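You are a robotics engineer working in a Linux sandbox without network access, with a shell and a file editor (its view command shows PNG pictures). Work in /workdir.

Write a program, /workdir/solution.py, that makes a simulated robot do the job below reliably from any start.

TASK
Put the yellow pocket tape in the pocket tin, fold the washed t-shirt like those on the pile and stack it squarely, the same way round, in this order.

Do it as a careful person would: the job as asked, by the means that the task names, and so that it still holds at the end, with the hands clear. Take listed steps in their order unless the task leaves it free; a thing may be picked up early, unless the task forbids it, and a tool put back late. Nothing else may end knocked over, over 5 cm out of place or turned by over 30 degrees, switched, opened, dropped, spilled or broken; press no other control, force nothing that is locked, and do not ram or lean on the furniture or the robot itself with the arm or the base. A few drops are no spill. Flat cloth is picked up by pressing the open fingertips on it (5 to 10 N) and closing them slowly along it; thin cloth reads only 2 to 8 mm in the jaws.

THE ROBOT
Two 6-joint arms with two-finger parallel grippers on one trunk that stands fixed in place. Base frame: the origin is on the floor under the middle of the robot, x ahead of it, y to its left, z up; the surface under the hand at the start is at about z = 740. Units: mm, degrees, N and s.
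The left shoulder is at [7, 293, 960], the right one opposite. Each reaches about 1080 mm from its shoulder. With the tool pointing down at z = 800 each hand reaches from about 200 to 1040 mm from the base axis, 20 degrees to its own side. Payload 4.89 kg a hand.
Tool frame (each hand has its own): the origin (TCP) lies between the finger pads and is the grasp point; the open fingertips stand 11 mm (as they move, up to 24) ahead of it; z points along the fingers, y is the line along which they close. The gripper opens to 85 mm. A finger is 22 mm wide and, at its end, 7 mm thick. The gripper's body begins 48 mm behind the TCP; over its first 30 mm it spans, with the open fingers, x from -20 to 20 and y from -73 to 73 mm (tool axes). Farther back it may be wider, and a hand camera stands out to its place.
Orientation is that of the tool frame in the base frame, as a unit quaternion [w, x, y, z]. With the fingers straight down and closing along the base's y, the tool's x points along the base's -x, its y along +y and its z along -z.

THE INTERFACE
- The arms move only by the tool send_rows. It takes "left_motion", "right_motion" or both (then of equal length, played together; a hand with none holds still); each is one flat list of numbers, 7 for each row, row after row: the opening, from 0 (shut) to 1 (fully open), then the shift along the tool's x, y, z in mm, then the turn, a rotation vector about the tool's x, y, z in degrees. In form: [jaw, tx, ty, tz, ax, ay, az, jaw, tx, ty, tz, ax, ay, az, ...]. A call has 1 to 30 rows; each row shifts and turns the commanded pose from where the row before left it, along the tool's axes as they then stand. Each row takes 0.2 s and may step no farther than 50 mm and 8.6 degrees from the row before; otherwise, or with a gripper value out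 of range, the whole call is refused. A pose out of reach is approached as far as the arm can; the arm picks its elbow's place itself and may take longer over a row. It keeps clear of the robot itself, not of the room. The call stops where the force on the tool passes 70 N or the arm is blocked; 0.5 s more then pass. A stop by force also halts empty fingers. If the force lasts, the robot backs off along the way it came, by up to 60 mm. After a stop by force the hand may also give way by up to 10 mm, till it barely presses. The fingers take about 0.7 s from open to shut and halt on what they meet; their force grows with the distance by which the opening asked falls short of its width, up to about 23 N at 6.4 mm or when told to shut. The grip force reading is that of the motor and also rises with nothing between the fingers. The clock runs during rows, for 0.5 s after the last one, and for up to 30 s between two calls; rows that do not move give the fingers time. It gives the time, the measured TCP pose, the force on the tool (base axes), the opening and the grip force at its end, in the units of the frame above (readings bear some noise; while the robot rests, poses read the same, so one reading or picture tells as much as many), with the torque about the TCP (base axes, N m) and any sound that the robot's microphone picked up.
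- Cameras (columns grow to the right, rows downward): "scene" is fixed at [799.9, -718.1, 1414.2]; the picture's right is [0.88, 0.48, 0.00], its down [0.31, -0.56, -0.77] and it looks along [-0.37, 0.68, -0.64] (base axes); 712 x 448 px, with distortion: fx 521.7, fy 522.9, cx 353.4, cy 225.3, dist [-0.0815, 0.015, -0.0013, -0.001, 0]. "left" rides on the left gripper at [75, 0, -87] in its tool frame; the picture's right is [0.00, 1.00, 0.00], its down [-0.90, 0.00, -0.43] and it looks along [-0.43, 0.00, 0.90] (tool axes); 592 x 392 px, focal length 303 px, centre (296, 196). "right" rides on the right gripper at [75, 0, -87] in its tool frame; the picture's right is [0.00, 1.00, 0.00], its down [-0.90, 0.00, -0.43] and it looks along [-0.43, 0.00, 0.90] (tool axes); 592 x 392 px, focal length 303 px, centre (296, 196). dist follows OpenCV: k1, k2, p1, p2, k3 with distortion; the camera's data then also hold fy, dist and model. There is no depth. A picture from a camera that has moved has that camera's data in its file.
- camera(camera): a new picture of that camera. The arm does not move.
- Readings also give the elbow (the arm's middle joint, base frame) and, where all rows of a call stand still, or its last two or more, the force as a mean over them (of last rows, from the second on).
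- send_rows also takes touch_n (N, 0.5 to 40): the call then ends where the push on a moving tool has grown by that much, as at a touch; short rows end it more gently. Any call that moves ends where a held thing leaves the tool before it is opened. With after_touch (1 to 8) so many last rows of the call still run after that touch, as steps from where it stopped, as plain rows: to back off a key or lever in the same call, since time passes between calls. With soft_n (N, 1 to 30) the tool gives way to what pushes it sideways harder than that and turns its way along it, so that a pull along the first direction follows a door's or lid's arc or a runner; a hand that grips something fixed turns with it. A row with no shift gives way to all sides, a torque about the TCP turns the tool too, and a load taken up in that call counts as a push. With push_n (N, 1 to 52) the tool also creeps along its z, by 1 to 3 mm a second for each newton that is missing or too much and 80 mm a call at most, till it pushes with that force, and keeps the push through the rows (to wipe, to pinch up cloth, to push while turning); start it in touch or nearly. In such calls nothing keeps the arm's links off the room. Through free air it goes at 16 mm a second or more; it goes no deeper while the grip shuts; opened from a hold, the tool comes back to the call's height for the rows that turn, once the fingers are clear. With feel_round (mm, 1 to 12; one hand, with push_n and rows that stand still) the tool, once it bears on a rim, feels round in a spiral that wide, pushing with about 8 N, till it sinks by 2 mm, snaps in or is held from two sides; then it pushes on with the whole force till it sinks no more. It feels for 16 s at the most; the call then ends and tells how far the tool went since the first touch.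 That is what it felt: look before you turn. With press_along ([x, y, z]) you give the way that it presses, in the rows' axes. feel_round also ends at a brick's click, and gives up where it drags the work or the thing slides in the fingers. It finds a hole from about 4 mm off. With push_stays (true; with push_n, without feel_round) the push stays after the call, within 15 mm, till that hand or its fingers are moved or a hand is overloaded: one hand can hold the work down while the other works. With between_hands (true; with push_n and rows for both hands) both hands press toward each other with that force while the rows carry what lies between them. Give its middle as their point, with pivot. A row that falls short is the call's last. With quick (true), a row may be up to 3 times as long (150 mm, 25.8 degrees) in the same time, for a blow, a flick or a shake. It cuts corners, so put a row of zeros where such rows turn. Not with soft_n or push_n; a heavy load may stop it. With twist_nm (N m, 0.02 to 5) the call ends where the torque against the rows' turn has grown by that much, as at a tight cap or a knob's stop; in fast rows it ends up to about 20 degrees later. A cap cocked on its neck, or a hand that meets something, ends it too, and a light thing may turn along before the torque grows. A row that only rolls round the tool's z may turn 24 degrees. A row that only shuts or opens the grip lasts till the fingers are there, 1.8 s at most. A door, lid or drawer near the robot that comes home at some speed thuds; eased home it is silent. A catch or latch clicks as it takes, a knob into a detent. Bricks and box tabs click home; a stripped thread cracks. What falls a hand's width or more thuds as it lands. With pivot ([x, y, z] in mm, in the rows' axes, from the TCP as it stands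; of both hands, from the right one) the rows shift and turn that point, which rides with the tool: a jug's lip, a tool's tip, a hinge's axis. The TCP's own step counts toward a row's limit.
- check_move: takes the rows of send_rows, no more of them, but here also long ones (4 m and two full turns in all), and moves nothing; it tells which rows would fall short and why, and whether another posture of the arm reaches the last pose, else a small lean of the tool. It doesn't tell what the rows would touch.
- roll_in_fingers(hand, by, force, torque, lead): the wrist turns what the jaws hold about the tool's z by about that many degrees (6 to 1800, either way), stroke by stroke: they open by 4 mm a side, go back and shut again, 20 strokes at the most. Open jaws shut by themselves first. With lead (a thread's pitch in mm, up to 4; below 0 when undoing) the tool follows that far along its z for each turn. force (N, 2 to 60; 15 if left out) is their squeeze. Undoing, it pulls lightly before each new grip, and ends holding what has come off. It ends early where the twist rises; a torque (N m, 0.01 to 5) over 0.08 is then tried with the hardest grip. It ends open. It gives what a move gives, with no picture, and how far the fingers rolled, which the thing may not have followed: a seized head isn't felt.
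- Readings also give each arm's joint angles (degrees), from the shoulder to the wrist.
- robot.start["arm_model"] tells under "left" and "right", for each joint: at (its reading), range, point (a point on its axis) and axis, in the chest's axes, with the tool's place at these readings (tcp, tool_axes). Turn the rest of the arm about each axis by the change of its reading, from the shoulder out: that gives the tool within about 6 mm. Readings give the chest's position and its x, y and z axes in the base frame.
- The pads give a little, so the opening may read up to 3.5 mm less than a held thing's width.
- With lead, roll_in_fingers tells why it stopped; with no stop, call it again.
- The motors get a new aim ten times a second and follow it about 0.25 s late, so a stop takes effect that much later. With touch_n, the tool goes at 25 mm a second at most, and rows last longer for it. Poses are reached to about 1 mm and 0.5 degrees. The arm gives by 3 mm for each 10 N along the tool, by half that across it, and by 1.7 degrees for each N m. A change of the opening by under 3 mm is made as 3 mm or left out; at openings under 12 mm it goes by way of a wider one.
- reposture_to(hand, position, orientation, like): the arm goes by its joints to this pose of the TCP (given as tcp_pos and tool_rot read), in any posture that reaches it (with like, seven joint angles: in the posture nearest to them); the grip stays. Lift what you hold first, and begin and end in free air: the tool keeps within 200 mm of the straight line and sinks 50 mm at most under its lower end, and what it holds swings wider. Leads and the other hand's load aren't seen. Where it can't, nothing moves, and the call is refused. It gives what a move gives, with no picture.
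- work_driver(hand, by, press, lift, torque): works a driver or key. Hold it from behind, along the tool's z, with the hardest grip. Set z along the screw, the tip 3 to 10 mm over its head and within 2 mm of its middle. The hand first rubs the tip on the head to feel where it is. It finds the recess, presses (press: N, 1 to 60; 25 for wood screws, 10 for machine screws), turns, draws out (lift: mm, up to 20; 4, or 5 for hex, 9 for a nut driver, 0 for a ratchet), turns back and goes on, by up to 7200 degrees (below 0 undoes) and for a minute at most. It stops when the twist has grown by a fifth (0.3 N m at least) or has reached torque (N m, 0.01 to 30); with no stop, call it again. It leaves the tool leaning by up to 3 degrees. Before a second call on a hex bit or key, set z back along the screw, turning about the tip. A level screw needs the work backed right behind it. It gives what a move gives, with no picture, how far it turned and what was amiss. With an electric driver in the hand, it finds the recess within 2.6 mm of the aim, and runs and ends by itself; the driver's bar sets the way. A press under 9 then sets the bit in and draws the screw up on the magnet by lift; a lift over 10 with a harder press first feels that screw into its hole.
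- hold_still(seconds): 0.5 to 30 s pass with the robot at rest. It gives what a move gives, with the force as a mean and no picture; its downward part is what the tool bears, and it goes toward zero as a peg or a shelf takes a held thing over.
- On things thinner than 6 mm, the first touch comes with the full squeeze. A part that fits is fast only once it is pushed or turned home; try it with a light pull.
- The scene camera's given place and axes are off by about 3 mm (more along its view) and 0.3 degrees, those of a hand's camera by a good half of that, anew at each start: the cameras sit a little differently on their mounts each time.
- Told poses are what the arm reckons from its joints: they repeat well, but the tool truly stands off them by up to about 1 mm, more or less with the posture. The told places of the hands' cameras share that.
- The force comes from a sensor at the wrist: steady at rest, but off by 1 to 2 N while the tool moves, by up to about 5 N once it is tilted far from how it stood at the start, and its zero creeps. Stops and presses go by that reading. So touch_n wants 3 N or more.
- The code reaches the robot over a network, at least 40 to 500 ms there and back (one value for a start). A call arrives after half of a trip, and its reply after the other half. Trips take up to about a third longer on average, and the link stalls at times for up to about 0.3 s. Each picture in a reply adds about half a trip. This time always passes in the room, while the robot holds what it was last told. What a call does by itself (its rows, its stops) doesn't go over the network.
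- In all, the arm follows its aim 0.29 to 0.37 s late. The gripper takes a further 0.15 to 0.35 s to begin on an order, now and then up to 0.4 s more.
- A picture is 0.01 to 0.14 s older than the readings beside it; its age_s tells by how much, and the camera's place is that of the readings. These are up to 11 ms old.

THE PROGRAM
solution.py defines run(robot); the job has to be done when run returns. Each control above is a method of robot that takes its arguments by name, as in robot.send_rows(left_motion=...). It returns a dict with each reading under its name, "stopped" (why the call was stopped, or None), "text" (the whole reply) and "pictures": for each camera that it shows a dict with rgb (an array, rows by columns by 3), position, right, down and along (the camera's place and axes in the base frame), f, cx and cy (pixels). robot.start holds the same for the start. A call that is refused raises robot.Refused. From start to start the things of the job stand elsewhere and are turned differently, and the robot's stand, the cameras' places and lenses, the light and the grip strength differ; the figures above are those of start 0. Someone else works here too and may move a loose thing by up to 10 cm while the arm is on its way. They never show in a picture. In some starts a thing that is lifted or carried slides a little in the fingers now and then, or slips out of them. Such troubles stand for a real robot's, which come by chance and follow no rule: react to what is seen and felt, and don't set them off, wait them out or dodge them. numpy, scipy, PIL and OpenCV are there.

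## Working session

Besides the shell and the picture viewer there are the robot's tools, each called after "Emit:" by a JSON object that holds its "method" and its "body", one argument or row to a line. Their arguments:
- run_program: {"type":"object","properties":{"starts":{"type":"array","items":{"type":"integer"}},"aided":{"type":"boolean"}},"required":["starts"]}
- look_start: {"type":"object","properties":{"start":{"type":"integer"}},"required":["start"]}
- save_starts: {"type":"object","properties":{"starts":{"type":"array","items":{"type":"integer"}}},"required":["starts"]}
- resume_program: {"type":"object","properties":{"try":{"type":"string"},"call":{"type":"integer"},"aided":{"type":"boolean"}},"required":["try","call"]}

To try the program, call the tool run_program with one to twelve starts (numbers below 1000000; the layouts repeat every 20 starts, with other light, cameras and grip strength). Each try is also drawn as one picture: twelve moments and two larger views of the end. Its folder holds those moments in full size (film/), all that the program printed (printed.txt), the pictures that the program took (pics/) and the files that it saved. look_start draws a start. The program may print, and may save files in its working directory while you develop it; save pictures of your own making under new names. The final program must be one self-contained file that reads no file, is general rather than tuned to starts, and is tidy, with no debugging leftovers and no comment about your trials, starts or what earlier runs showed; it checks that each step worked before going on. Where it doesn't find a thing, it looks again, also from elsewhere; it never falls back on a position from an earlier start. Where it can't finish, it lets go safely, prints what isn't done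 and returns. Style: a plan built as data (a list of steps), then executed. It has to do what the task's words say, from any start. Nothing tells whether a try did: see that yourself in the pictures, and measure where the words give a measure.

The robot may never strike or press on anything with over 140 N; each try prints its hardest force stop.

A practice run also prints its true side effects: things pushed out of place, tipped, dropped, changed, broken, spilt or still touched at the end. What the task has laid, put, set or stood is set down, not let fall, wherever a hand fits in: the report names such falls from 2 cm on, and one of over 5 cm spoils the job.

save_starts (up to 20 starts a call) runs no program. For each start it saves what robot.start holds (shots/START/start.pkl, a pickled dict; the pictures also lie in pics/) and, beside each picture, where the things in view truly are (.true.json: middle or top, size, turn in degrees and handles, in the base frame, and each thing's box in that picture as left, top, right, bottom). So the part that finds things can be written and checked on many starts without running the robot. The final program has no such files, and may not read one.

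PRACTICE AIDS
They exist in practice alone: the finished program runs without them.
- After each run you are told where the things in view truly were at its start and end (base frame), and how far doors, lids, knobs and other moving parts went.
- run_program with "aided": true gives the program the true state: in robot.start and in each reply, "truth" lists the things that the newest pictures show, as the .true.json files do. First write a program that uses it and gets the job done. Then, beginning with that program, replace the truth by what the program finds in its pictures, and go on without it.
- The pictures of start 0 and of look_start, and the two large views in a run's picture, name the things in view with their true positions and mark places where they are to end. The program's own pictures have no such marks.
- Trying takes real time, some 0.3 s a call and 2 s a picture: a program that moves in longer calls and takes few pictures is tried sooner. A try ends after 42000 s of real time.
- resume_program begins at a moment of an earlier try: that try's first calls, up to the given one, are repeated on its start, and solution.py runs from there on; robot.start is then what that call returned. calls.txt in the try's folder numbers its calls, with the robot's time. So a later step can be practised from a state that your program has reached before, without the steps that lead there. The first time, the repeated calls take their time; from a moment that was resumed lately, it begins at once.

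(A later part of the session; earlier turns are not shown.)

View /workdir/dev/a.png

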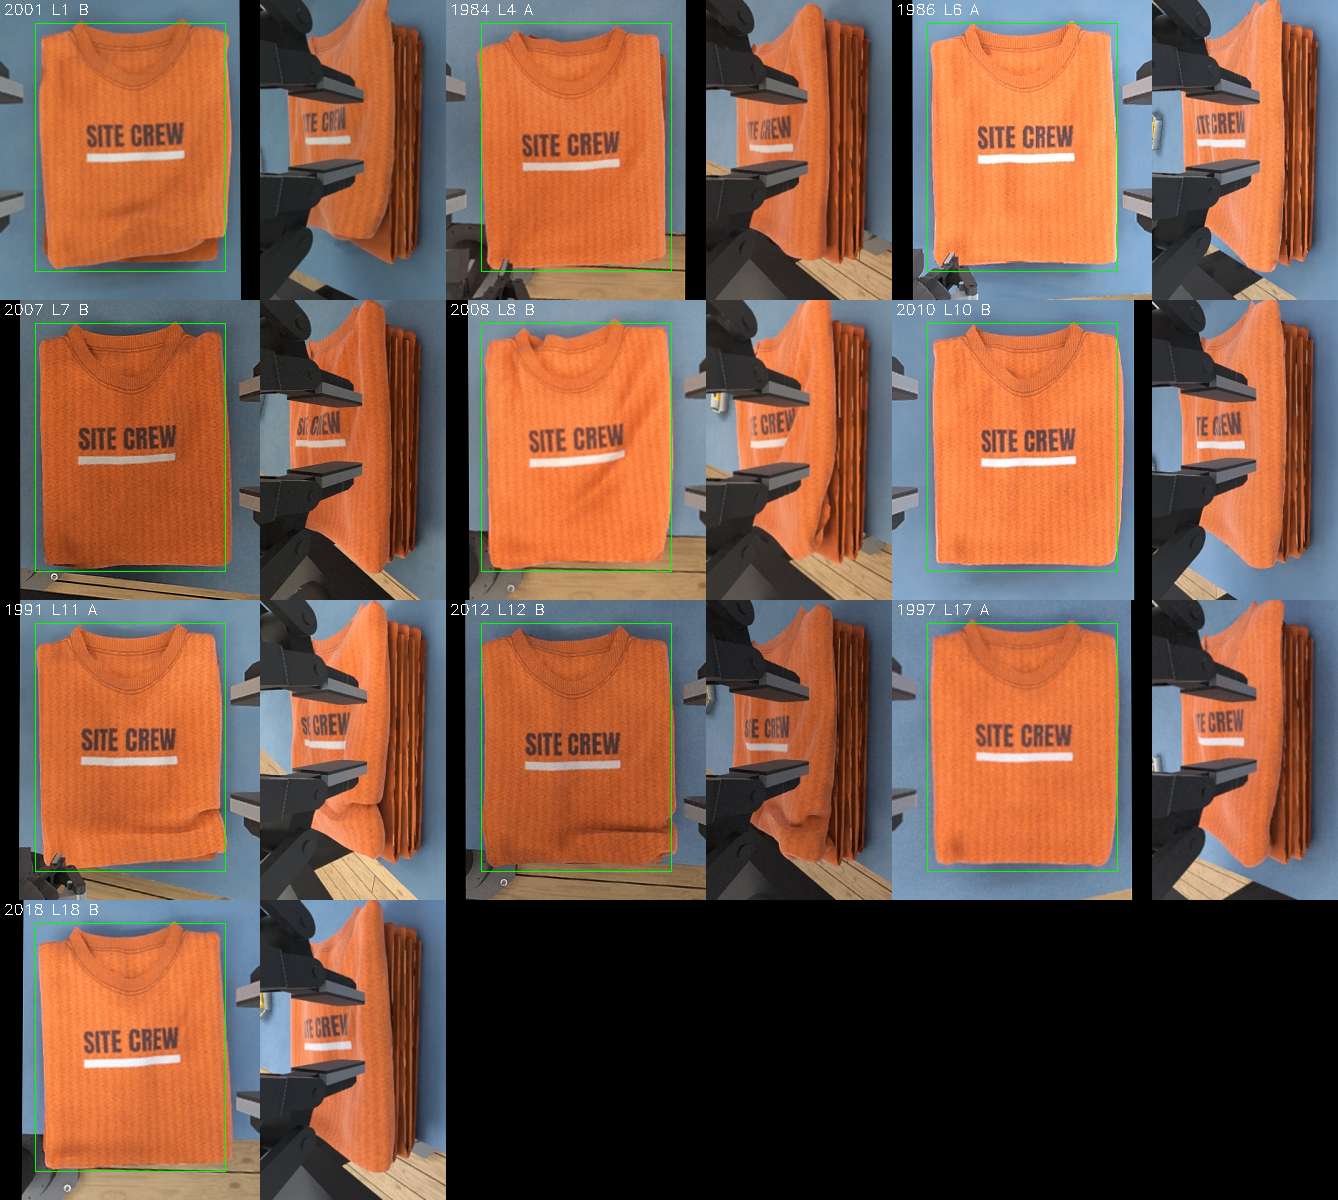

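```bash
cd /workdir/dev; ls; wc -l src/*; cat build.sh; cat src/a_head* src/d_plan*
```

```text
a.png
bound.pkl
build.sh
e1.py
e2.py
e3.py
e4.py
e5.py
e6.py
e7.py
gen.py
geo.py
kin.py
layouts.py
lib.py
log.py
m_left.png
m_right.png
m_scene.png
meas.py
mk.sh
mock.py
mock6.py
mont.py
o0.txt
o1.txt
opt.py
optC.py
ortho.py
p0.pkl
p1.pkl
pk.py
pk2.py
pk3.py
plan.py
show.py
src
src_018
src_J
st013.py
t.py
t2.py
t3.py
t4.py
t5.py
t6.py
t7.py
t8.py
test_plan.py
test_planC.py
test_vis.py
views.py
x1.py
x2.py
x3.py
x4.py
x5.py
x6.py
x7.py
   96 src/a_head.py
  164 src/b_vision.py
  114 src/c_arm.py
  179 src/d_plan.py
  150 src/e_hands.py
  229 src/f_job.py
  932 total
#!/bin/bash
cd /workdir/dev; cat src/[a-z]_*.py "$@" > /workdir/solution.py
"""Put the pocket tape in the tin, then fold the t-shirt and stack it on the pile.

The shirt lies face up, so every fold goes under: both hands pinch the fold line,
lift until the cloth hangs and lay it down again.  The first hold folds it across,
on the table; the second makes both side folds, straight onto the pile.  That takes
both hands, so a pile beyond the left hand's reach is slid nearer and later back.

Units are mm and degrees in the base frame.  A thing's pose is (x, y, heading); a
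hand's pose is (x, y, z of the shut fingertips, yaw, lean toward x, lean toward y).
"""
import functools
import itertools
from collections import namedtuple

import cv2
import numpy as np
from scipy.optimize import least_squares
from scipy.spatial import ConvexHull
from scipy.spatial.transform import Rotation

BOTH = LEFT, RIGHT = 0, 1
NAMES = ('left', 'right')
TABLE = 740.0                       # height of the work top
CRUISE = TABLE + 150                # fingertips clear everything on it
STROKE = 85.0                       # of the jaws
TIP = 24.0                          # shut fingertips ahead of the TCP
UP = np.array([0.0, 0.0, 1.0])


class Trouble(Exception):
    """A step did not work out."""


# ---------------------------------------------------------------- plane geometry

def unit(angle):
    angle = np.radians(angle)
    return np.stack([np.cos(angle), np.sin(angle)], -1)


def wrap(angle, period=360):
    return (angle + period / 2) % period - period / 2


def placed(pose, points):
    """Points (along, to the left) of a thing's own frame, in the base frame."""
    pose, points = np.asarray(pose, float)[..., None, :], np.asarray(points, float)
    return (pose[..., :2] + points[..., :1] * unit(pose[..., 2])
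            + points[..., 1:2] * unit(pose[..., 2] + 90))


def shifted(pose, along, left):
    return np.r_[placed(pose, [(along, left)])[0], pose[2]]


def above(poses, height):
    return poses + height * np.eye(6)[2]


def relative(pose, point):
    offset = np.asarray(point)[:2] - pose[:2]
    return np.array([offset @ unit(pose[2]), offset @ unit(pose[2] + 90)])


def mirrored(half):
    """A clockwise outline from its left half."""
    return np.array(half + [(s, -t) for s, t in half[::-1] if t], float)


def rectangle(back, front, right, left):
    return np.array([(back, left), (front, left), (front, right), (back, right)], float)


def separation(first, second):
    """Room between clockwise convex polygons; negative where they overlap."""
    rooms = []
    for own, other in ((first, second), (second, first)):
        edges = np.roll(own, -1, -2) - own
        normals = edges[..., ::-1] * [-1, 1] / np.linalg.norm(edges, axis=-1, keepdims=True)
        depth = other @ normals.swapaxes(-1, -2) - (own * normals).sum(-1)[..., None, :]
        rooms.append(depth.min(-2).max(-1))
    return np.maximum(*rooms)


def between(keys, at):
    """Rows of keys, interpolated at fractional row numbers."""
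    keys = np.asarray(keys, float)
    index = np.minimum(np.asarray(at).astype(int), len(keys) - 2)
    part = (at - index).reshape((-1,) + (1,) * (keys.ndim - 1))
    return keys[index] * (1 - part) + keys[index + 1] * part


def finer(keys, parts):
    return between(keys, np.linspace(0, len(keys) - 1, parts * (len(keys) - 1) + 1))


# ---------------------------------------------------------------- planning the folds

# A fold gives stations for the line from the left hand's pinch to the right one's, first in the
# frame of what is picked up and then in that of where it is laid.  A station is the line's middle
# (along, to the left, height), its turn, its rise and the fingers' roll across it.  A move is the
# station that it ends at, its step per row, and the seconds that the cloth then hangs at rest.
# The jaws begin a pinch at `opening`; they read `thickness` at least if it caught every layer.
Fold = namedtuple('Fold', 'thing span floor lift lay moves opening thickness')
CROSS_FOLD = Fold(thing=SHIRT, span=430, floor=TABLE,
                  lift=[(CREASE, 0, 2, -90, 0, 0), (CREASE, 0, 400, -90, 0, 0)],
                  lay=[(705, 0, 372, -90, 0, 10), (373, 0, 35, -90, 0, 10), (353, 0, 12, -90, 0, 10)],
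                  moves=[(1, 35, 0), (2, 35, 1.5), (4, 25, 0)], opening=0.5, thickness=1.5)
# The hands go out to the right and come back, which makes the right fold.  Where they turn, the
# crease's end is held lower and nearer the collar: slack, it kinks cleanly instead of rucking.
SIDE_FOLDS = Fold(thing=FOLDED, span=260, floor=PILE_TOP,
                  lift=[(498, 132, 4, 0, 0, 0), (498, 32, 503, 0, 0, 0)],
                  lay=[(-15, 80, 503, 0, 0, 0), (0, -145, 260, 0, 12, 0), (0, -90, 222, 0, 12, 0),
                       (-15, 40, 34, 0, 0, 0), (-15, 109, 18, 0, 0, 0)],
                  moves=[(1, 40, 0), (2, 35, 1.5), (6, 47, 0)], opening=0.7, thickness=5.3)
LEG = 4                             # poses of a path from one station to the next
BRUSH = 15                          # by so much the cloth's edge may meet the tin or the pile
FOLDED_BODY = rectangle(CREASE, 660, -BODY_HALF, BODY_HALF)
FOLDED_AREA = mirrored([(CREASE - 5, 255), (405, 305), (590, 310), (660, 245), (705, 78)])


def stations(pose, table, floor):
    """A fold's stations in the base frame, for one pose or many."""
    table = np.array(table, float)
    rows = np.broadcast_to(table, np.shape(pose)[:-1] + table.shape).copy()
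    rows[..., :2] = placed(pose, table)
    rows[..., 2] += floor
    rows[..., 3] += np.asarray(pose)[..., 2:]
    return rows


def fingertips(rows, span):
    half = np.concatenate([unit(rows[..., 3]) * span, rows[..., 4:5]], -1) / 2
    return np.stack([rows[..., :3] - half, rows[..., :3] + half], -2)


def lean_limit(z):
    return np.clip(28 + (z - TABLE) / 11, 28, 60)


def rough_room(rows, span, far_edge):
    """Room over a set of stations: in reach with the hands leaning out, to the slab and to the wall."""
    tips = fingertips(rows, span)
    offset = tips - SHOULDERS
    distance = np.linalg.norm(offset[..., :2], axis=-1)
    z = tips[..., 2]
    in_line = np.abs((offset[..., :2] * unit(rows[..., 3:4])).sum(-1)) / distance
    rise = np.radians(np.where(z < TABLE + 8, 22 * in_line, lean_limit(z) - 4)) - np.arctan2(HAND + TIP, WRIST_BACK)
    hand = np.hypot(HAND + TIP, WRIST_BACK)
    out = np.sqrt((UPPER_ARM + FOREARM) ** 2 - (offset[..., 2] - hand * np.sin(rise)) ** 2) + hand * np.cos(rise)
    return np.min([np.hypot(out, WRIST_ASIDE) - distance, distance - 280, tips[..., 0] - SLAB[0] - 40,
                   far_edge + 62 - tips[..., 0]], (0, -1, -2))


def plan_fold(fold, source, target, pile, far_edge):
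    """Paths of both hands that make a fold, the one with the most room first."""
    rows = np.vstack([stations(source, fold.lift, TABLE), stations(target, fold.lay, fold.floor)])
    dense = finer(rows, LEG)
    tips = fingertips(dense, fold.span)
    line = dense[:, 3, None, None]
    firm = np.where(rows[:, 2] < fold.floor + 60, 0.3, 0.04)[:, None, None, None] * [1, 1, 3]

    def paths(turns, flips):
        """Turns are pitch along the line, roll across it and skew, by station, variant and hand."""
        turns = turns.copy()
        turns[0, ..., 1] = 0                # both fingertips must meet the cloth together
        turns = finer(turns, LEG)
        lean = turns[..., :1] * unit(line) + turns[..., 1:2] * unit(line + 90)
        return np.concatenate([np.broadcast_to(tips[:, None], turns.shape),
                               (line + flips + turns[..., 2])[..., None], lean], -1)

    def costs(variants, flips):
        turns = variants.reshape(-1, len(rows), 2, 3).swapaxes(0, 1)
        poses = paths(turns, flips)
        poses = np.r_[above(poses[:1], 45), poses[::2]]
        room = margins(poses.reshape(-1, 2, 6), far_edge, pile).reshape(*poses.shape[:2], -1)
        steep = np.linalg.norm(poses[..., 4:], axis=-1) - lean_limit(poses[..., 2])
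        wanted = np.stack(np.broadcast_arrays(turns[0, ..., 0], rows[:, 5, None, None], 0), -1)
        terms = (np.maximum(0, 25 - room), 2 * np.maximum(0, steep), firm * (turns - wanted),
                 0.3 * turns[:1, ..., 0], 0.05 * np.diff(turns, axis=0))
        return np.hstack([term.swapaxes(0, 1).reshape(turns.shape[1], -1) for term in terms])

    def slopes(turns, flips):
        return (costs(turns + 0.01 * np.eye(len(turns)), flips) - costs(turns, flips)).T / 0.01

    choices = []
    for hand in BOTH:
        twists = {flip: np.abs(dense[:, 3] + flip - bearing(hand, tips[:, hand])).max() for flip in (0, 180, -180)}
        choices.append([flip for flip in twists if twists[flip] <= max(150, min(twists.values()) + 20)])
    fits = []
    for flips, pitch in itertools.product(itertools.product(*choices), (0, -22)):
        start = np.zeros((len(rows), 2, 3))
        start[:2, :, 0] = pitch, -pitch
        fit = least_squares(lambda turns, flips: costs(turns, flips)[0], start.ravel(), slopes,
                            args=(flips,), x_scale=10, ftol=0.01, max_nfev=30)
        fits.append((fit.cost, paths(fit.x.reshape(-1, 1, 2, 3), flips)[:, 0]))
    return [path for _, path in sorted(fits, key=lambda fit: fit[0])]


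def push_poses(pile, goal, lean):
    """The right hand's poses for a push through the pile's middle: ready, in touch, at the end, away."""
    endwise = np.abs(relative(pile, goal)).argmax() == 0
    pile, depth = pile + (0, 0, 90 * endwise), PILE_HALF[0 if endwise else 1]
    along, left = relative(pile, goal)
    inward = np.sign(left) * unit(pile[2] + 90)
    contact = shifted(pile, np.clip(-0.85 * depth * along / abs(left), -60, 60), 0)[:2] - (depth + 11) * inward
    spots = contact + np.outer([0, 0, 1, 1], goal[:2] - pile[:2]) - np.outer([24, 0, 0, 24], inward)
    return [np.r_[spot, TABLE - 6, pile[2] - 90, lean * inward] for spot in spots]


def swept_by(pile, goal):
    """The area that the pile passes over."""
    length, width = PILE_HALF
    corners = placed([pile, goal], rectangle(-length, length + 15, -width, width)).reshape(-1, 2)
    return corners[ConvexHull(corners).vertices[::-1]]


def shirt_places(tin, edges):
    """Where the shirt might lie between its folds, and the room that each place roughly leaves."""
    grid = np.stack(np.meshgrid(np.arange(edges.near + 150, edges.far - 130, 12), np.arange(-500, 500, 16),
                                np.arange(-112, 49, 8)), -1).reshape(-1, 3)
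    places = np.c_[placed(grid, [-FOLDED_BODY.mean(0)])[:, 0], grid[:, 2]]
    x, y = placed(places, FOLDED_BODY).T
    rooms = np.min([separation(placed(places, FOLDED_AREA), tin) + BRUSH,
                    x.min(0) - edges.near + 20, edges.far + 20 - x.max(0), edges.left + 20 - y.max(0),
                    rough_room(stations(places, CROSS_FOLD.lay, TABLE), CROSS_FOLD.span, edges.far),
                    rough_room(stations(places, SIDE_FOLDS.lift, TABLE), SIDE_FOLDS.span, edges.far)], 0)
    return places[rooms > 5], rooms[rooms > 5]


def pile_spots(pile, tin, edges):
    """Where the pile might be slid, the room that this roughly leaves, and what speaks against it."""
    for left, skew in [(0, 0), *itertools.product(range(40, 860, 20), range(-16, 28, 4))]:
        spot = shifted(pile, -left * np.tan(np.radians(skew)), left)
        room = rough_room(stations(spot, SIDE_FOLDS.lay, PILE_TOP), SIDE_FOLDS.span, edges.far)
        if left:
            swept = swept_by(pile, spot)
            room = min(room, swept[:, 0].min() - max(edges.near - 100, SLAB[0]), separation(swept, tin) - 40,
                       15 + posture(RIGHT, np.array(push_poses(pile, spot, 0)))[1].min())
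        if room > 5:
            yield spot, min(room, 45), 0.015 * left + 0.03 * skew ** 2


def plan_layout(shirt, tin, pile, edges):
    """Paths for the cross fold, where it lays the shirt, and where the pile stands for the side folds."""
    tin = placed(tin, TIN.outline)
    places, rooms = shirt_places(tin, edges)
    areas = placed(places, FOLDED_AREA)
    spots, scores = [], []
    for spot, room, drawback in pile_spots(pile, tin, edges):
        clear = separation(areas, swept_by(pile, spot)) + BRUSH
        spots.append(spot)
        scores.append(np.where(clear > 5, np.minimum(room, np.minimum(rooms, clear)), -np.inf)
                      + 0.04 * (np.minimum(rooms, 70) + np.minimum(clear, 70)) - drawback)
    spots, scores = np.array(spots), np.array(scores)
    best_room, best = 3, None
    for _ in range(20):
        if best_room > 18 or not np.isfinite(scores).any():
            break
        i, j = np.unravel_index(scores.argmax(), scores.shape)
        cross = plan_fold(CROSS_FOLD, shirt, places[j], pile, edges.far)
        sides = margins(plan_fold(SIDE_FOLDS, places[j], spots[i], spots[i], edges.far)[0], edges.far, spots[i])
        at_place = min(margins(cross[0], edges.far, pile).min(), sides[:LEG + 2].min())
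        at_spot = sides[LEG + 2:].min()
        if min(at_place, at_spot) > best_room:
            best_room, best = min(at_place, at_spot), (cross, places[j], spots[i])
        if at_place < at_spot:
            scores[:, np.abs(areas - areas[j]).max((1, 2)) < 50] = -np.inf
        else:
            scores[np.abs(spots - spots[i]).max(1) < 25] = -np.inf
    if best is None:
        raise Trouble('there is no room within reach of both hands to fold the shirt')
    return best
```

```bash
cd /workdir/dev; cat src/c_arm* src/e_hands*
```

```text
# ---------------------------------------------------------------- the arms

SHOULDERS = np.array([(60, 420, 960), (60, -420, 960)], float)
UPPER_ARM, FOREARM, WRIST_ASIDE, WRIST_BACK, HAND = 425, 392, 134, 100, 242
LINK_RADII = np.array([78, 66, 55, 64, 30, 26, 34, 38, 41, 15, 10.0])
SLAB = np.array([160, 555, 797])              # the arms' mounting: its front, sides and top
FINGERS_DOWN = Rotation.from_quat([0, 1, 0, 0])
CAMERA = np.array([75, 0, -87 - TIP])         # from the fingertips, tool axes
PARKED = np.array([(450, 330, 1000, 0, 0, 0), (450, -680, 1000, 0, 0, 0)], float)


def leaning(lean):
    return Rotation.from_rotvec(np.stack([lean[..., 1], -lean[..., 0], 0 * lean[..., 0]], -1), degrees=True)


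def tool_frame(pose):
    """TCP and orientation of hand poses."""
    turn = leaning(pose[..., 4:]) * Rotation.from_rotvec(pose[..., 3:4] * UP, degrees=True) * FINGERS_DOWN
    return pose[..., :3] - turn.apply(TIP * UP), turn


def hand_pose(tcp, turn, near_yaw):
    along = turn.apply(UP)
    aside = np.linalg.norm(along[:2])
    lean = along[:2] * np.degrees(np.arctan2(aside, -along[2])) / max(aside, 1e-9)
    ahead = (leaning(lean).inv() * turn).apply([-1, 0, 0])
    yaw = near_yaw + wrap(np.degrees(np.arctan2(ahead[1], ahead[0])) - near_yaw)
    return np.r_[tcp + TIP * along, yaw, lean]


def bearing(hand, point):
    offset = point[..., :2] - SHOULDERS[hand, :2]
    return np.degrees(np.arctan2(offset[..., 1], offset[..., 0]))


def posture(hand, poses):
    """The links as segments, the reach to spare and the last joint's angle for hand poses."""
    tcp, turn = tool_frame(poses)
    mirror = np.array([1, 1 if hand == RIGHT else -1, 1])
    tcp = (tcp - SHOULDERS[hand]) * mirror
    x, y, z = (turn.apply(axis) * mirror for axis in np.eye(3))
    wrist = tcp - HAND * z
    radius = np.hypot(wrist[:, 0], wrist[:, 1])
    swing = np.degrees(np.arctan2(wrist[:, 1], wrist[:, 0]) - np.arcsin(np.minimum(1, WRIST_ASIDE / radius)))
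    out = np.c_[unit(swing), 0 * swing]
    side = np.cross(UP, out)
    last = np.cross(z, side)
    last /= np.linalg.norm(last, axis=1, keepdims=True)
    end = wrist - WRIST_BACK * last
    span = np.hypot((end * out).sum(1), end[:, 2])
    bend = np.clip((UPPER_ARM ** 2 + span ** 2 - FOREARM ** 2) / (2 * UPPER_ARM * span), -1, 1)
    rise = (np.arctan2(end[:, 2], (end * out).sum(1)) + np.arccos(bend))[:, None]
    elbow = UPPER_ARM * (np.cos(rise) * out + np.sin(rise) * UP)
    links = [(0 * out - 100 * UP, 0 * out + 20 * UP), (38 * side, 168 * side),
             (141 * side, elbow + 141 * side), (elbow + 27 * side, elbow + 193 * side),
             (elbow + 7 * side, end - 124 * side), (end - 141 * side, end - 7 * side),
             (end - 31 * last, wrist + 9 * last), (wrist - 33 * z, tcp - 87 * z),
             (tcp - 40 * z - 40 * y, tcp - 40 * z + 40 * y), (tcp - 60 * z, tcp + 15 * z),
             (tcp - 100 * z - 68 * x, tcp - 88 * z + 94 * x)]
    twist = np.degrees(np.arctan2((np.cross(x, last) * z).sum(1), -(last * x).sum(1)))
    upright = swing - mirror[1] * poses[:, 3]
    spare = np.min([UPPER_ARM + FOREARM - span, span - 150, radius - 170], 0)
    return ((np.array(links) * mirror + SHOULDERS[hand]).transpose(2, 0, 1, 3), spare,
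            upright + wrap(twist - upright))


def link_points(links):
    return links[:, :, None, 0] + np.linspace(0, 1, 9)[:, None] * np.diff(links, axis=2)


def link_gap(first, second):
    """The least room between the outer links of one arm and the inner links of another."""
    way = np.diff(second, axis=2)[:, None, None, :, 0]
    offset = link_points(first)[:, :, :, None] - second[:, None, None, :, 0]
    part = np.clip((offset * way).sum(-1) / (way * way).sum(-1), 0, 1)
    distance = np.linalg.norm(offset - part[..., None] * way, axis=-1).min(2)
    return (distance - LINK_RADII[-first.shape[1]:, None] - LINK_RADII[:second.shape[1]]).min((1, 2))


def box_gap(links, pose, extent):
    """The least room between the outer links of an arm and a box that stands on the floor."""
    points = link_points(links)
    points[..., :2] = (points[..., :2] - pose[:2]) @ unit(pose[2] + np.array([0, 90])).T
    outside = np.linalg.norm(np.maximum(0, np.abs(points) - extent), axis=-1)
    return (outside.min(2) - LINK_RADII[-links.shape[1]:]).min(1)


def margins(path, far_edge, pile=None):
    """Room (mm) at poses of both hands: between the arms, then for each in reach, at the wrist's
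    end, to the wall, to its own shoulder, to the slab and to the pile."""
    arms = [posture(hand, path[:, hand]) for hand in BOTH]
    rooms = [link_gap(arms[LEFT][0], arms[RIGHT][0]) - 15]
    for links, spare, twist in arms:
        rooms += [spare, 3 * (172 - np.abs(twist)),
                  far_edge + 90 - (links[..., 0] + LINK_RADII[:, None]).max((1, 2)),
                  link_gap(links[:, 6:], links[:, :3]) - 22, box_gap(links[:, 8:], np.zeros(3), SLAB) + 5]
        if pile is not None:
            rooms.append(box_gap(links[:, 8:], pile, np.r_[PILE_HALF, PILE_TOP]) + 15)
    return np.stack(rooms, 1)


def view_pose(hand, target, height, yaw):
    """A reachable pose that shows the target clear of the fingers, from as near above as can be."""
    inward = -unit(bearing(hand, target))
    yaw = bearing(hand, target) + wrap(yaw - bearing(hand, target), 180)
    for back in range(0, 700, 20):
        lean = -inward * np.degrees(np.arctan2(back, height)) - 12 * unit(yaw)
        pose = np.r_[target[:2] + back * inward, TABLE + height, yaw, lean]
        pose[:3] -= tool_frame(pose)[1].apply(CAMERA)
        if posture(hand, pose[None])[1][0] > 20:
            return pose
    raise Trouble('there is no place to look from')


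# ---------------------------------------------------------------- moving

def paced(keys, step, ramp):
    """Poses along the keys, a row apart, that start and end gently."""
    dense = finer(keys, 12)
    lengths = []
    for hand in BOTH:
        tcp, turn = tool_frame(dense[:, hand])
        lengths += [np.linalg.norm(np.diff(tcp, axis=0), axis=1) / step,
                    np.degrees((turn[:-1].inv() * turn[1:]).magnitude()) / 7.5]
    covered = np.r_[0, np.cumsum(np.max(lengths, 0) + 1e-6)]
    for count in itertools.count(1):
        speed = np.minimum(1, np.minimum(np.arange(1, count + 1), np.arange(count, 0, -1)) / ramp)
        if speed.sum() >= covered[-1]:
            at = np.interp(speed.cumsum() / speed.sum() * covered[-1], covered, np.arange(len(dense)))
            return between(dense, at)


def raised(poses):
    """Both hands' poses at cruising height or above, drawn in where that is out of reach."""
    poses = poses.copy()
    for hand, pose in enumerate(poses):
        if pose[2] < CRUISE:
            pose[2] = CRUISE
            pose[:2] -= max(0, 8 - posture(hand, pose[None])[1][0]) * unit(bearing(hand, pose))
    return poses


def arguments(motions):
    return {NAMES[hand] + '_motion': np.round(rows, 3).ravel().tolist() for hand, rows in motions.items()}


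class Hands:
    """Moves the arms through hand poses, and reads and looks with them."""

    def __init__(self, robot):
        self.robot = robot
        self.far_edge = 1000.0
        self.poses = np.zeros((2, 6))
        self.note(robot.start)
        self.jaws = [min(1.0, self.width(hand) / STROKE) for hand in BOTH]

    def note(self, readings):
        self.readings = readings
        self.poses = np.array([hand_pose(*self.frame(hand), self.poses[hand, 3]) for hand in BOTH])

    def frame(self, hand):
        rotation = Rotation.from_quat(np.roll(self.readings[NAMES[hand] + '_tool_rot'], -1))
        return np.array(self.readings[NAMES[hand] + '_tcp_pos'], float), rotation

    def width(self, hand):
        return self.readings[NAMES[hand] + '_grip_width']

    def rows(self, path, hands):
        """The rows that take these hands from where they are along a path."""
        motions = {}
        for hand in hands:
            tcp, turn = tool_frame(np.vstack([self.poses[hand], path[:, hand]]))
            back = turn[:-1].inv()
            motions[hand] = np.c_[np.full(len(path), self.jaws[hand]), back.apply(np.diff(tcp, axis=0)),
                                  (back * turn[1:]).as_rotvec(degrees=True)]
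        return motions

    def send(self, motions, **options):
        self.note(self.robot.send_rows(**arguments(motions), **options))
        return self.readings['stopped']

    def can_follow(self, path):
        return 'fall short' not in self.robot.check_move(**arguments(self.rows(path, BOTH)))['text']

    def grip(self, hands, openings, **options):
        """Take the jaws through these openings where they stand."""
        stopped = self.send({hand: [(opening, 0, 0, 0, 0, 0, 0) for opening in openings] for hand in hands},
                            **options)
        for hand in hands:
            self.jaws[hand] = openings[-1]
        if stopped:
            raise Trouble(stopped)

    def follow(self, keys, step=45, ramp=2, hands=BOTH, **options):
        """Move through poses of both hands; tells whether a touch that was asked for ended it."""
        path = paced(np.array([self.poses, *keys]), step, ramp)
        for part in np.array_split(path, -(-len(path) // 30)):
            halfway = part[len(part) // 2, :, 3]
            stopped = self.send(self.rows(part, hands), **options)
            self.poses[:, 3] = halfway + wrap(self.poses[:, 3] - halfway)
            if stopped and 'touch_n' in options and 'as was asked' in stopped:
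                return True
            if stopped:
                raise Trouble(stopped)
            if np.abs(self.poses - part[-1]).max() > 15:
                raise Trouble('an arm fell short of its aim')
        return False

    def move(self, hand, *poses, **options):
        """Move one hand straight through poses."""
        keys = np.tile(self.poses, (len(poses), 1, 1))
        keys[:, hand] = poses
        return self.follow(keys, hands=[hand], **options)

    def route(self, end, room):
        """Keys to poses of both hands, over the things and round each other."""
        stops = np.array([self.poses, raised(self.poses), PARKED, raised(end), end])
        onward = [(0, 1), (1, 2, 3), (2, 3), (3, 4), (4,)]

        @functools.cache
        def way_on(at):
            """The cost and the keys of the best way on, with each hand at one of its stops."""
            ways = []
            for after in itertools.product(onward[at[LEFT]], onward[at[RIGHT]]):
                if after != at:
                    leg = np.array([stops[at, BOTH], stops[after, BOTH]])
                    tight = np.maximum(0, room - margins(finer(leg, 12), self.far_edge)[1:])
                    length = np.linalg.norm(leg[1] - leg[0], axis=1).max() + 5
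                    cost, keys = way_on(after)
                    ways.append((cost + length * (1 + (tight ** 2).mean()), [leg[1], *keys]))
            return min(ways, key=lambda way: way[0], default=(0, []))
        return way_on((0, 0))[1]

    def travel(self, goals):
        """Bring hands to poses; a hand that would be in the way is parked."""
        end = np.array([goals.get(hand, self.poses[hand]) for hand in BOTH])
        if margins(end[None], self.far_edge)[0, 0] < 35:
            end = np.array([goals.get(hand, PARKED[hand]) for hand in BOTH])
        try:
            self.follow(self.route(end, 25))
        except Trouble:
            self.follow(self.route(PARKED, 50))
            self.follow(self.route(end, 50))

    def rest(self, seconds):
        self.note(self.robot.hold_still(seconds=seconds))

    def picture(self, hand):
        return View(self.robot.camera(camera=NAMES[hand])['pictures'][NAMES[hand]])

    def look(self, targets, height, yaw=0):
        """Views of one point for each hand that is given one."""
        self.travel({hand: view_pose(hand, np.asarray(target, float), height, yaw)
                     for hand, target in targets.items()})
        return [self.picture(hand) for hand in targets]

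    def withdraw(self):
        """Draw low hands back along their fingers, then up a little."""
        back = self.poses.copy()
        low = back[:, 2:3] < CRUISE
        back[:, :3] -= low * tool_frame(back)[1].apply(35 * UP)
        self.follow([back, above(back, 25 * low)], step=30)
```

```bash
cd /workdir/dev; cat src/f_job*
```

```text
# ---------------------------------------------------------------- the job

SURVEY = [{LEFT: (400, 170), RIGHT: (420, -720)}, {LEFT: (760, -20), RIGHT: (760, -520)},
          {LEFT: (640, 380), RIGHT: (600, -950)}, {LEFT: (420, -100), RIGHT: (380, -900)}]
TAPE_WIDTH = 52
PINCH_FORCE = 8


class Job:
    """What is known of the things, and the steps that change them."""

    def __init__(self, robot):
        self.hands = Hands(robot)
        self.edges = self.tape = self.tin = self.shirt = self.pile = None
        self.spot = self.home = None        # where the pile is needed, and where it belongs
        self.look_of_pile = PILE

    def survey(self):
        """Find everything, from more places as long as something is missing."""
        views = self.hands.look(SURVEY[0], 520)
        for targets in SURVEY[1:]:
            views += self.hands.look(targets, 520)
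            found = [locate(views, thing) for thing in (TAPE, TIN, SHIRT, PILE)]
            self.edges = table_edges(views)
            if self.edges and all(pose is not None for pose in found):
                self.tape, self.tin, self.shirt, self.pile = found
                self.hands.far_edge = self.edges.far
                return
        raise Trouble('the tape, the tin, the shirt and the pile are not all to be seen')

    def find(self, thing, near, hand, height):
        """Look at a thing afresh where it was, and from elsewhere if it doesn't show there."""
        length, width = np.ptp(thing.outline, axis=0)
        views = []
        for aside, higher, turn in [(0, 0, 0), (0, 150, -30), (-150, 150, -90), (150, 150, 30)]:
            views += self.hands.look({hand: middle(thing, near) + (0, aside)}, min(560, height + higher),
                                     near[2] + 90 * (length >= width) + turn)
            pose = locate(views, thing, near)
            if pose is not None:
                return pose
        raise Trouble(f'the {thing.name} is not to be seen')

    # ------------------------------------------------------------ the tape

    def tape_in_tin(self):
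        self.tin = self.find(TIN, self.tin, LEFT, 380)
        self.tape = self.find(TAPE, self.tape, LEFT, 280)
        return (np.abs(relative(self.tin, self.tape)) < TIN.outline.max(0) - 20).all()

    def put_tape(self):
        if self.tape_in_tin():
            return
        try:
            self.carry_tape()
        finally:
            self.hands.grip([LEFT], [max(0.78, self.hands.jaws[LEFT])])
            self.hands.withdraw()
        if not self.tape_in_tin():
            raise Trouble('it does not lie in the tin')

    def carry_tape(self):
        hands = self.hands
        tin = placed(self.tin, TIN.outline)
        yaws = wrap(self.tape[2], 90) + np.array([0, -90, 90])
        yaw = max(yaws, key=lambda yaw: min(15, separation(
            placed((*self.tape[:2], yaw), rectangle(-12, 12, -55, 55)), tin)))
        grasp = np.r_[self.tape[:2], TABLE + 3, yaw, 0, 0]
        target = np.r_[self.tin[:2], TABLE + 3, yaw + wrap(self.tin[2] + 90 - yaw, 180), 0, 0]
        hands.jaws[LEFT] = 0.95
        hands.travel({LEFT: above(grasp, 40)})
        if hands.move(LEFT, grasp, step=5, ramp=1, touch_n=5):
            raise Trouble('a finger met something on the way down')
        hands.grip([LEFT], [0.5])
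        if abs(hands.width(LEFT) - TAPE_WIDTH) > 6:
            raise Trouble('the jaws did not close on it')
        hands.move(LEFT, above(grasp, 45), above(target, 45), step=30)
        hands.move(LEFT, above(target, -6), step=4, ramp=1, touch_n=4)
        if hands.poses[LEFT, 2] > target[2] + 17:
            hands.move(LEFT, above(target, 45), above(grasp, 45), step=30)
            hands.move(LEFT, above(grasp, -6), step=4, ramp=1, touch_n=4)
            raise Trouble('it met the rim of the tin')
        self.tape = self.tin

    # ------------------------------------------------------------ the shirt

    def approach(self, fold, paths):
        """Bring the hands over the start of a path that they can follow, and return that path."""
        hands = self.hands
        hands.jaws = [fold.opening] * 2
        for path in paths:
            hands.travel(dict(enumerate(raised(path[0]))))
            if hands.can_follow(path):
                if has_moved([hands.picture(hand) for hand in BOTH], fold.thing, self.shirt):
                    raise Trouble('the shirt has been moved')
                return path
        raise Trouble('the hands cannot both follow the fold')

    def pinch(self, fold, poses):
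        """Press the open fingertips on the cloth and shut them along it, until they hold every layer."""
        hands = self.hands
        start = poses.copy()
        start[:, 2] += 3 + 11 * np.sin(np.radians(np.linalg.norm(start[:, 4:], axis=1)))
        for more in range(4):
            opening = fold.opening + 0.1 * more
            hands.jaws = [opening] * 2
            hands.follow([above(start, 30)])
            hands.follow([start], step=10, ramp=1)
            hands.grip(BOTH, [opening] * 3 + [*np.arange(opening, 0.05, -0.125), 0, 0],
                       push_n=PINCH_FORCE + 0.6 * more)
            if min(map(hands.width, BOTH)) > fold.thickness:
                return
            self.release()
        raise Trouble('the cloth could not be pinched')

    def release(self):
        self.hands.grip(BOTH, [0.4])
        self.hands.withdraw()

    def fold(self, fold, paths):
        hands = self.hands
        path = self.approach(fold, paths)
        self.pinch(fold, path[0])
        reached = 0
        try:
            for station, step, seconds in fold.moves:
                hands.follow(path[LEG * reached + 1:LEG * station + 1], step=step, ramp=5)
                if min(map(hands.width, BOTH)) < 1:
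                    raise Trouble('the cloth slipped out of a hand')
                if seconds:
                    hands.rest(seconds)
                reached = station
        except Trouble:
            nearest = np.abs(path - hands.poses).sum((1, 2)).argmin()
            hands.follow(path[nearest:] if reached > 1 else above(path[nearest::-1], 10), step=30)
            raise
        finally:
            self.release()

    def fold_across(self):
        self.shirt = self.find(SHIRT, self.shirt, RIGHT, 560)
        paths, place, self.spot = plan_layout(self.shirt, self.tin, self.pile, self.edges)
        self.fold(CROSS_FOLD, paths)
        self.shirt = place

    def see_folded(self):
        self.shirt = self.find(FOLDED, self.shirt, RIGHT, 540)

    def fold_onto_pile(self):
        self.see_folded()
        self.fold(SIDE_FOLDS, plan_fold(SIDE_FOLDS, self.shirt, self.pile, self.pile, self.edges.far))
        self.look_of_pile = STACK

    def check_stack(self):
        if np.linalg.norm(relative(self.pile, self.find(STACK, self.pile, RIGHT, 540))) > 25:
            raise Trouble('the shirt does not lie squarely on the pile')

    # ------------------------------------------------------------ the pile

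    def see_pile(self):
        self.pile = self.find(self.look_of_pile, self.pile, RIGHT, 540)

    def pile_is_at(self, goal, tolerance):
        return np.linalg.norm(relative(self.pile, goal)) < tolerance

    def slide_pile(self, goal, lean):
        """Push the pile to a place, with two fingertips low on its side."""
        if self.pile_is_at(goal, 20):
            return
        hands = self.hands
        ready, start, end, away = push_poses(self.pile, goal, lean)
        hands.jaws[RIGHT] = 1.0
        hands.travel({LEFT: PARKED[LEFT], RIGHT: above(ready, 120)})
        try:
            hands.move(RIGHT, above(ready, 75), step=20)
            if hands.move(RIGHT, ready, step=5, ramp=1, touch_n=4):
                raise Trouble('a finger met something beside the pile')
            hands.move(RIGHT, start, step=8, ramp=1)
            hands.move(RIGHT, end, step=22, ramp=4)
            hands.move(RIGHT, away, step=30)
        finally:
            self.pile = self.pile + np.r_[hands.poses[RIGHT, :2] - ready[:2], 0]
            self.see_pile()
        if not self.pile_is_at(goal, 30):
            raise Trouble('it did not go where it was pushed')

    def fetch_pile(self):
        if self.home is None:
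            self.see_pile()
            self.home = self.pile
        self.slide_pile(self.spot, 0)

    def return_pile(self):
        if self.home is not None:
            self.slide_pile(self.home, 10)

    def park(self):
        self.hands.travel(dict(enumerate(PARKED)))


# A step that tidies up is taken even after another one has failed.
Step = namedtuple('Step', 'name action tries tidies')
PLAN = [Step('find the things', Job.survey, 2, False),
        Step('put the tape in the tin', Job.put_tape, 5, False),
        Step('fold the shirt across', Job.fold_across, 3, False),
        Step('check the cross fold', Job.see_folded, 1, False),
        Step('slide the pile within reach of both hands', Job.fetch_pile, 3, False),
        Step('fold the sides under, onto the pile', Job.fold_onto_pile, 3, False),
        Step('check the stack', Job.check_stack, 1, False),
        Step('slide the pile back to its place', Job.return_pile, 3, True),
        Step('take the hands clear', Job.park, 2, True)]


def carry_out(step, job, robot):
    for _ in range(step.tries):
        try:
            step.action(job)
            return True
        except (Trouble, robot.Refused) as trouble:
            print(f'Could not {step.name}: {trouble}.')
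    return False


def run(robot):
    job = Job(robot)
    undone = []
    for step in PLAN:
        if (undone and not step.tidies) or not carry_out(step, job, robot):
            undone.append(step.name)
    print('Not done: ' + '; '.join(undone) + '.' if undone else 'Done.')
```

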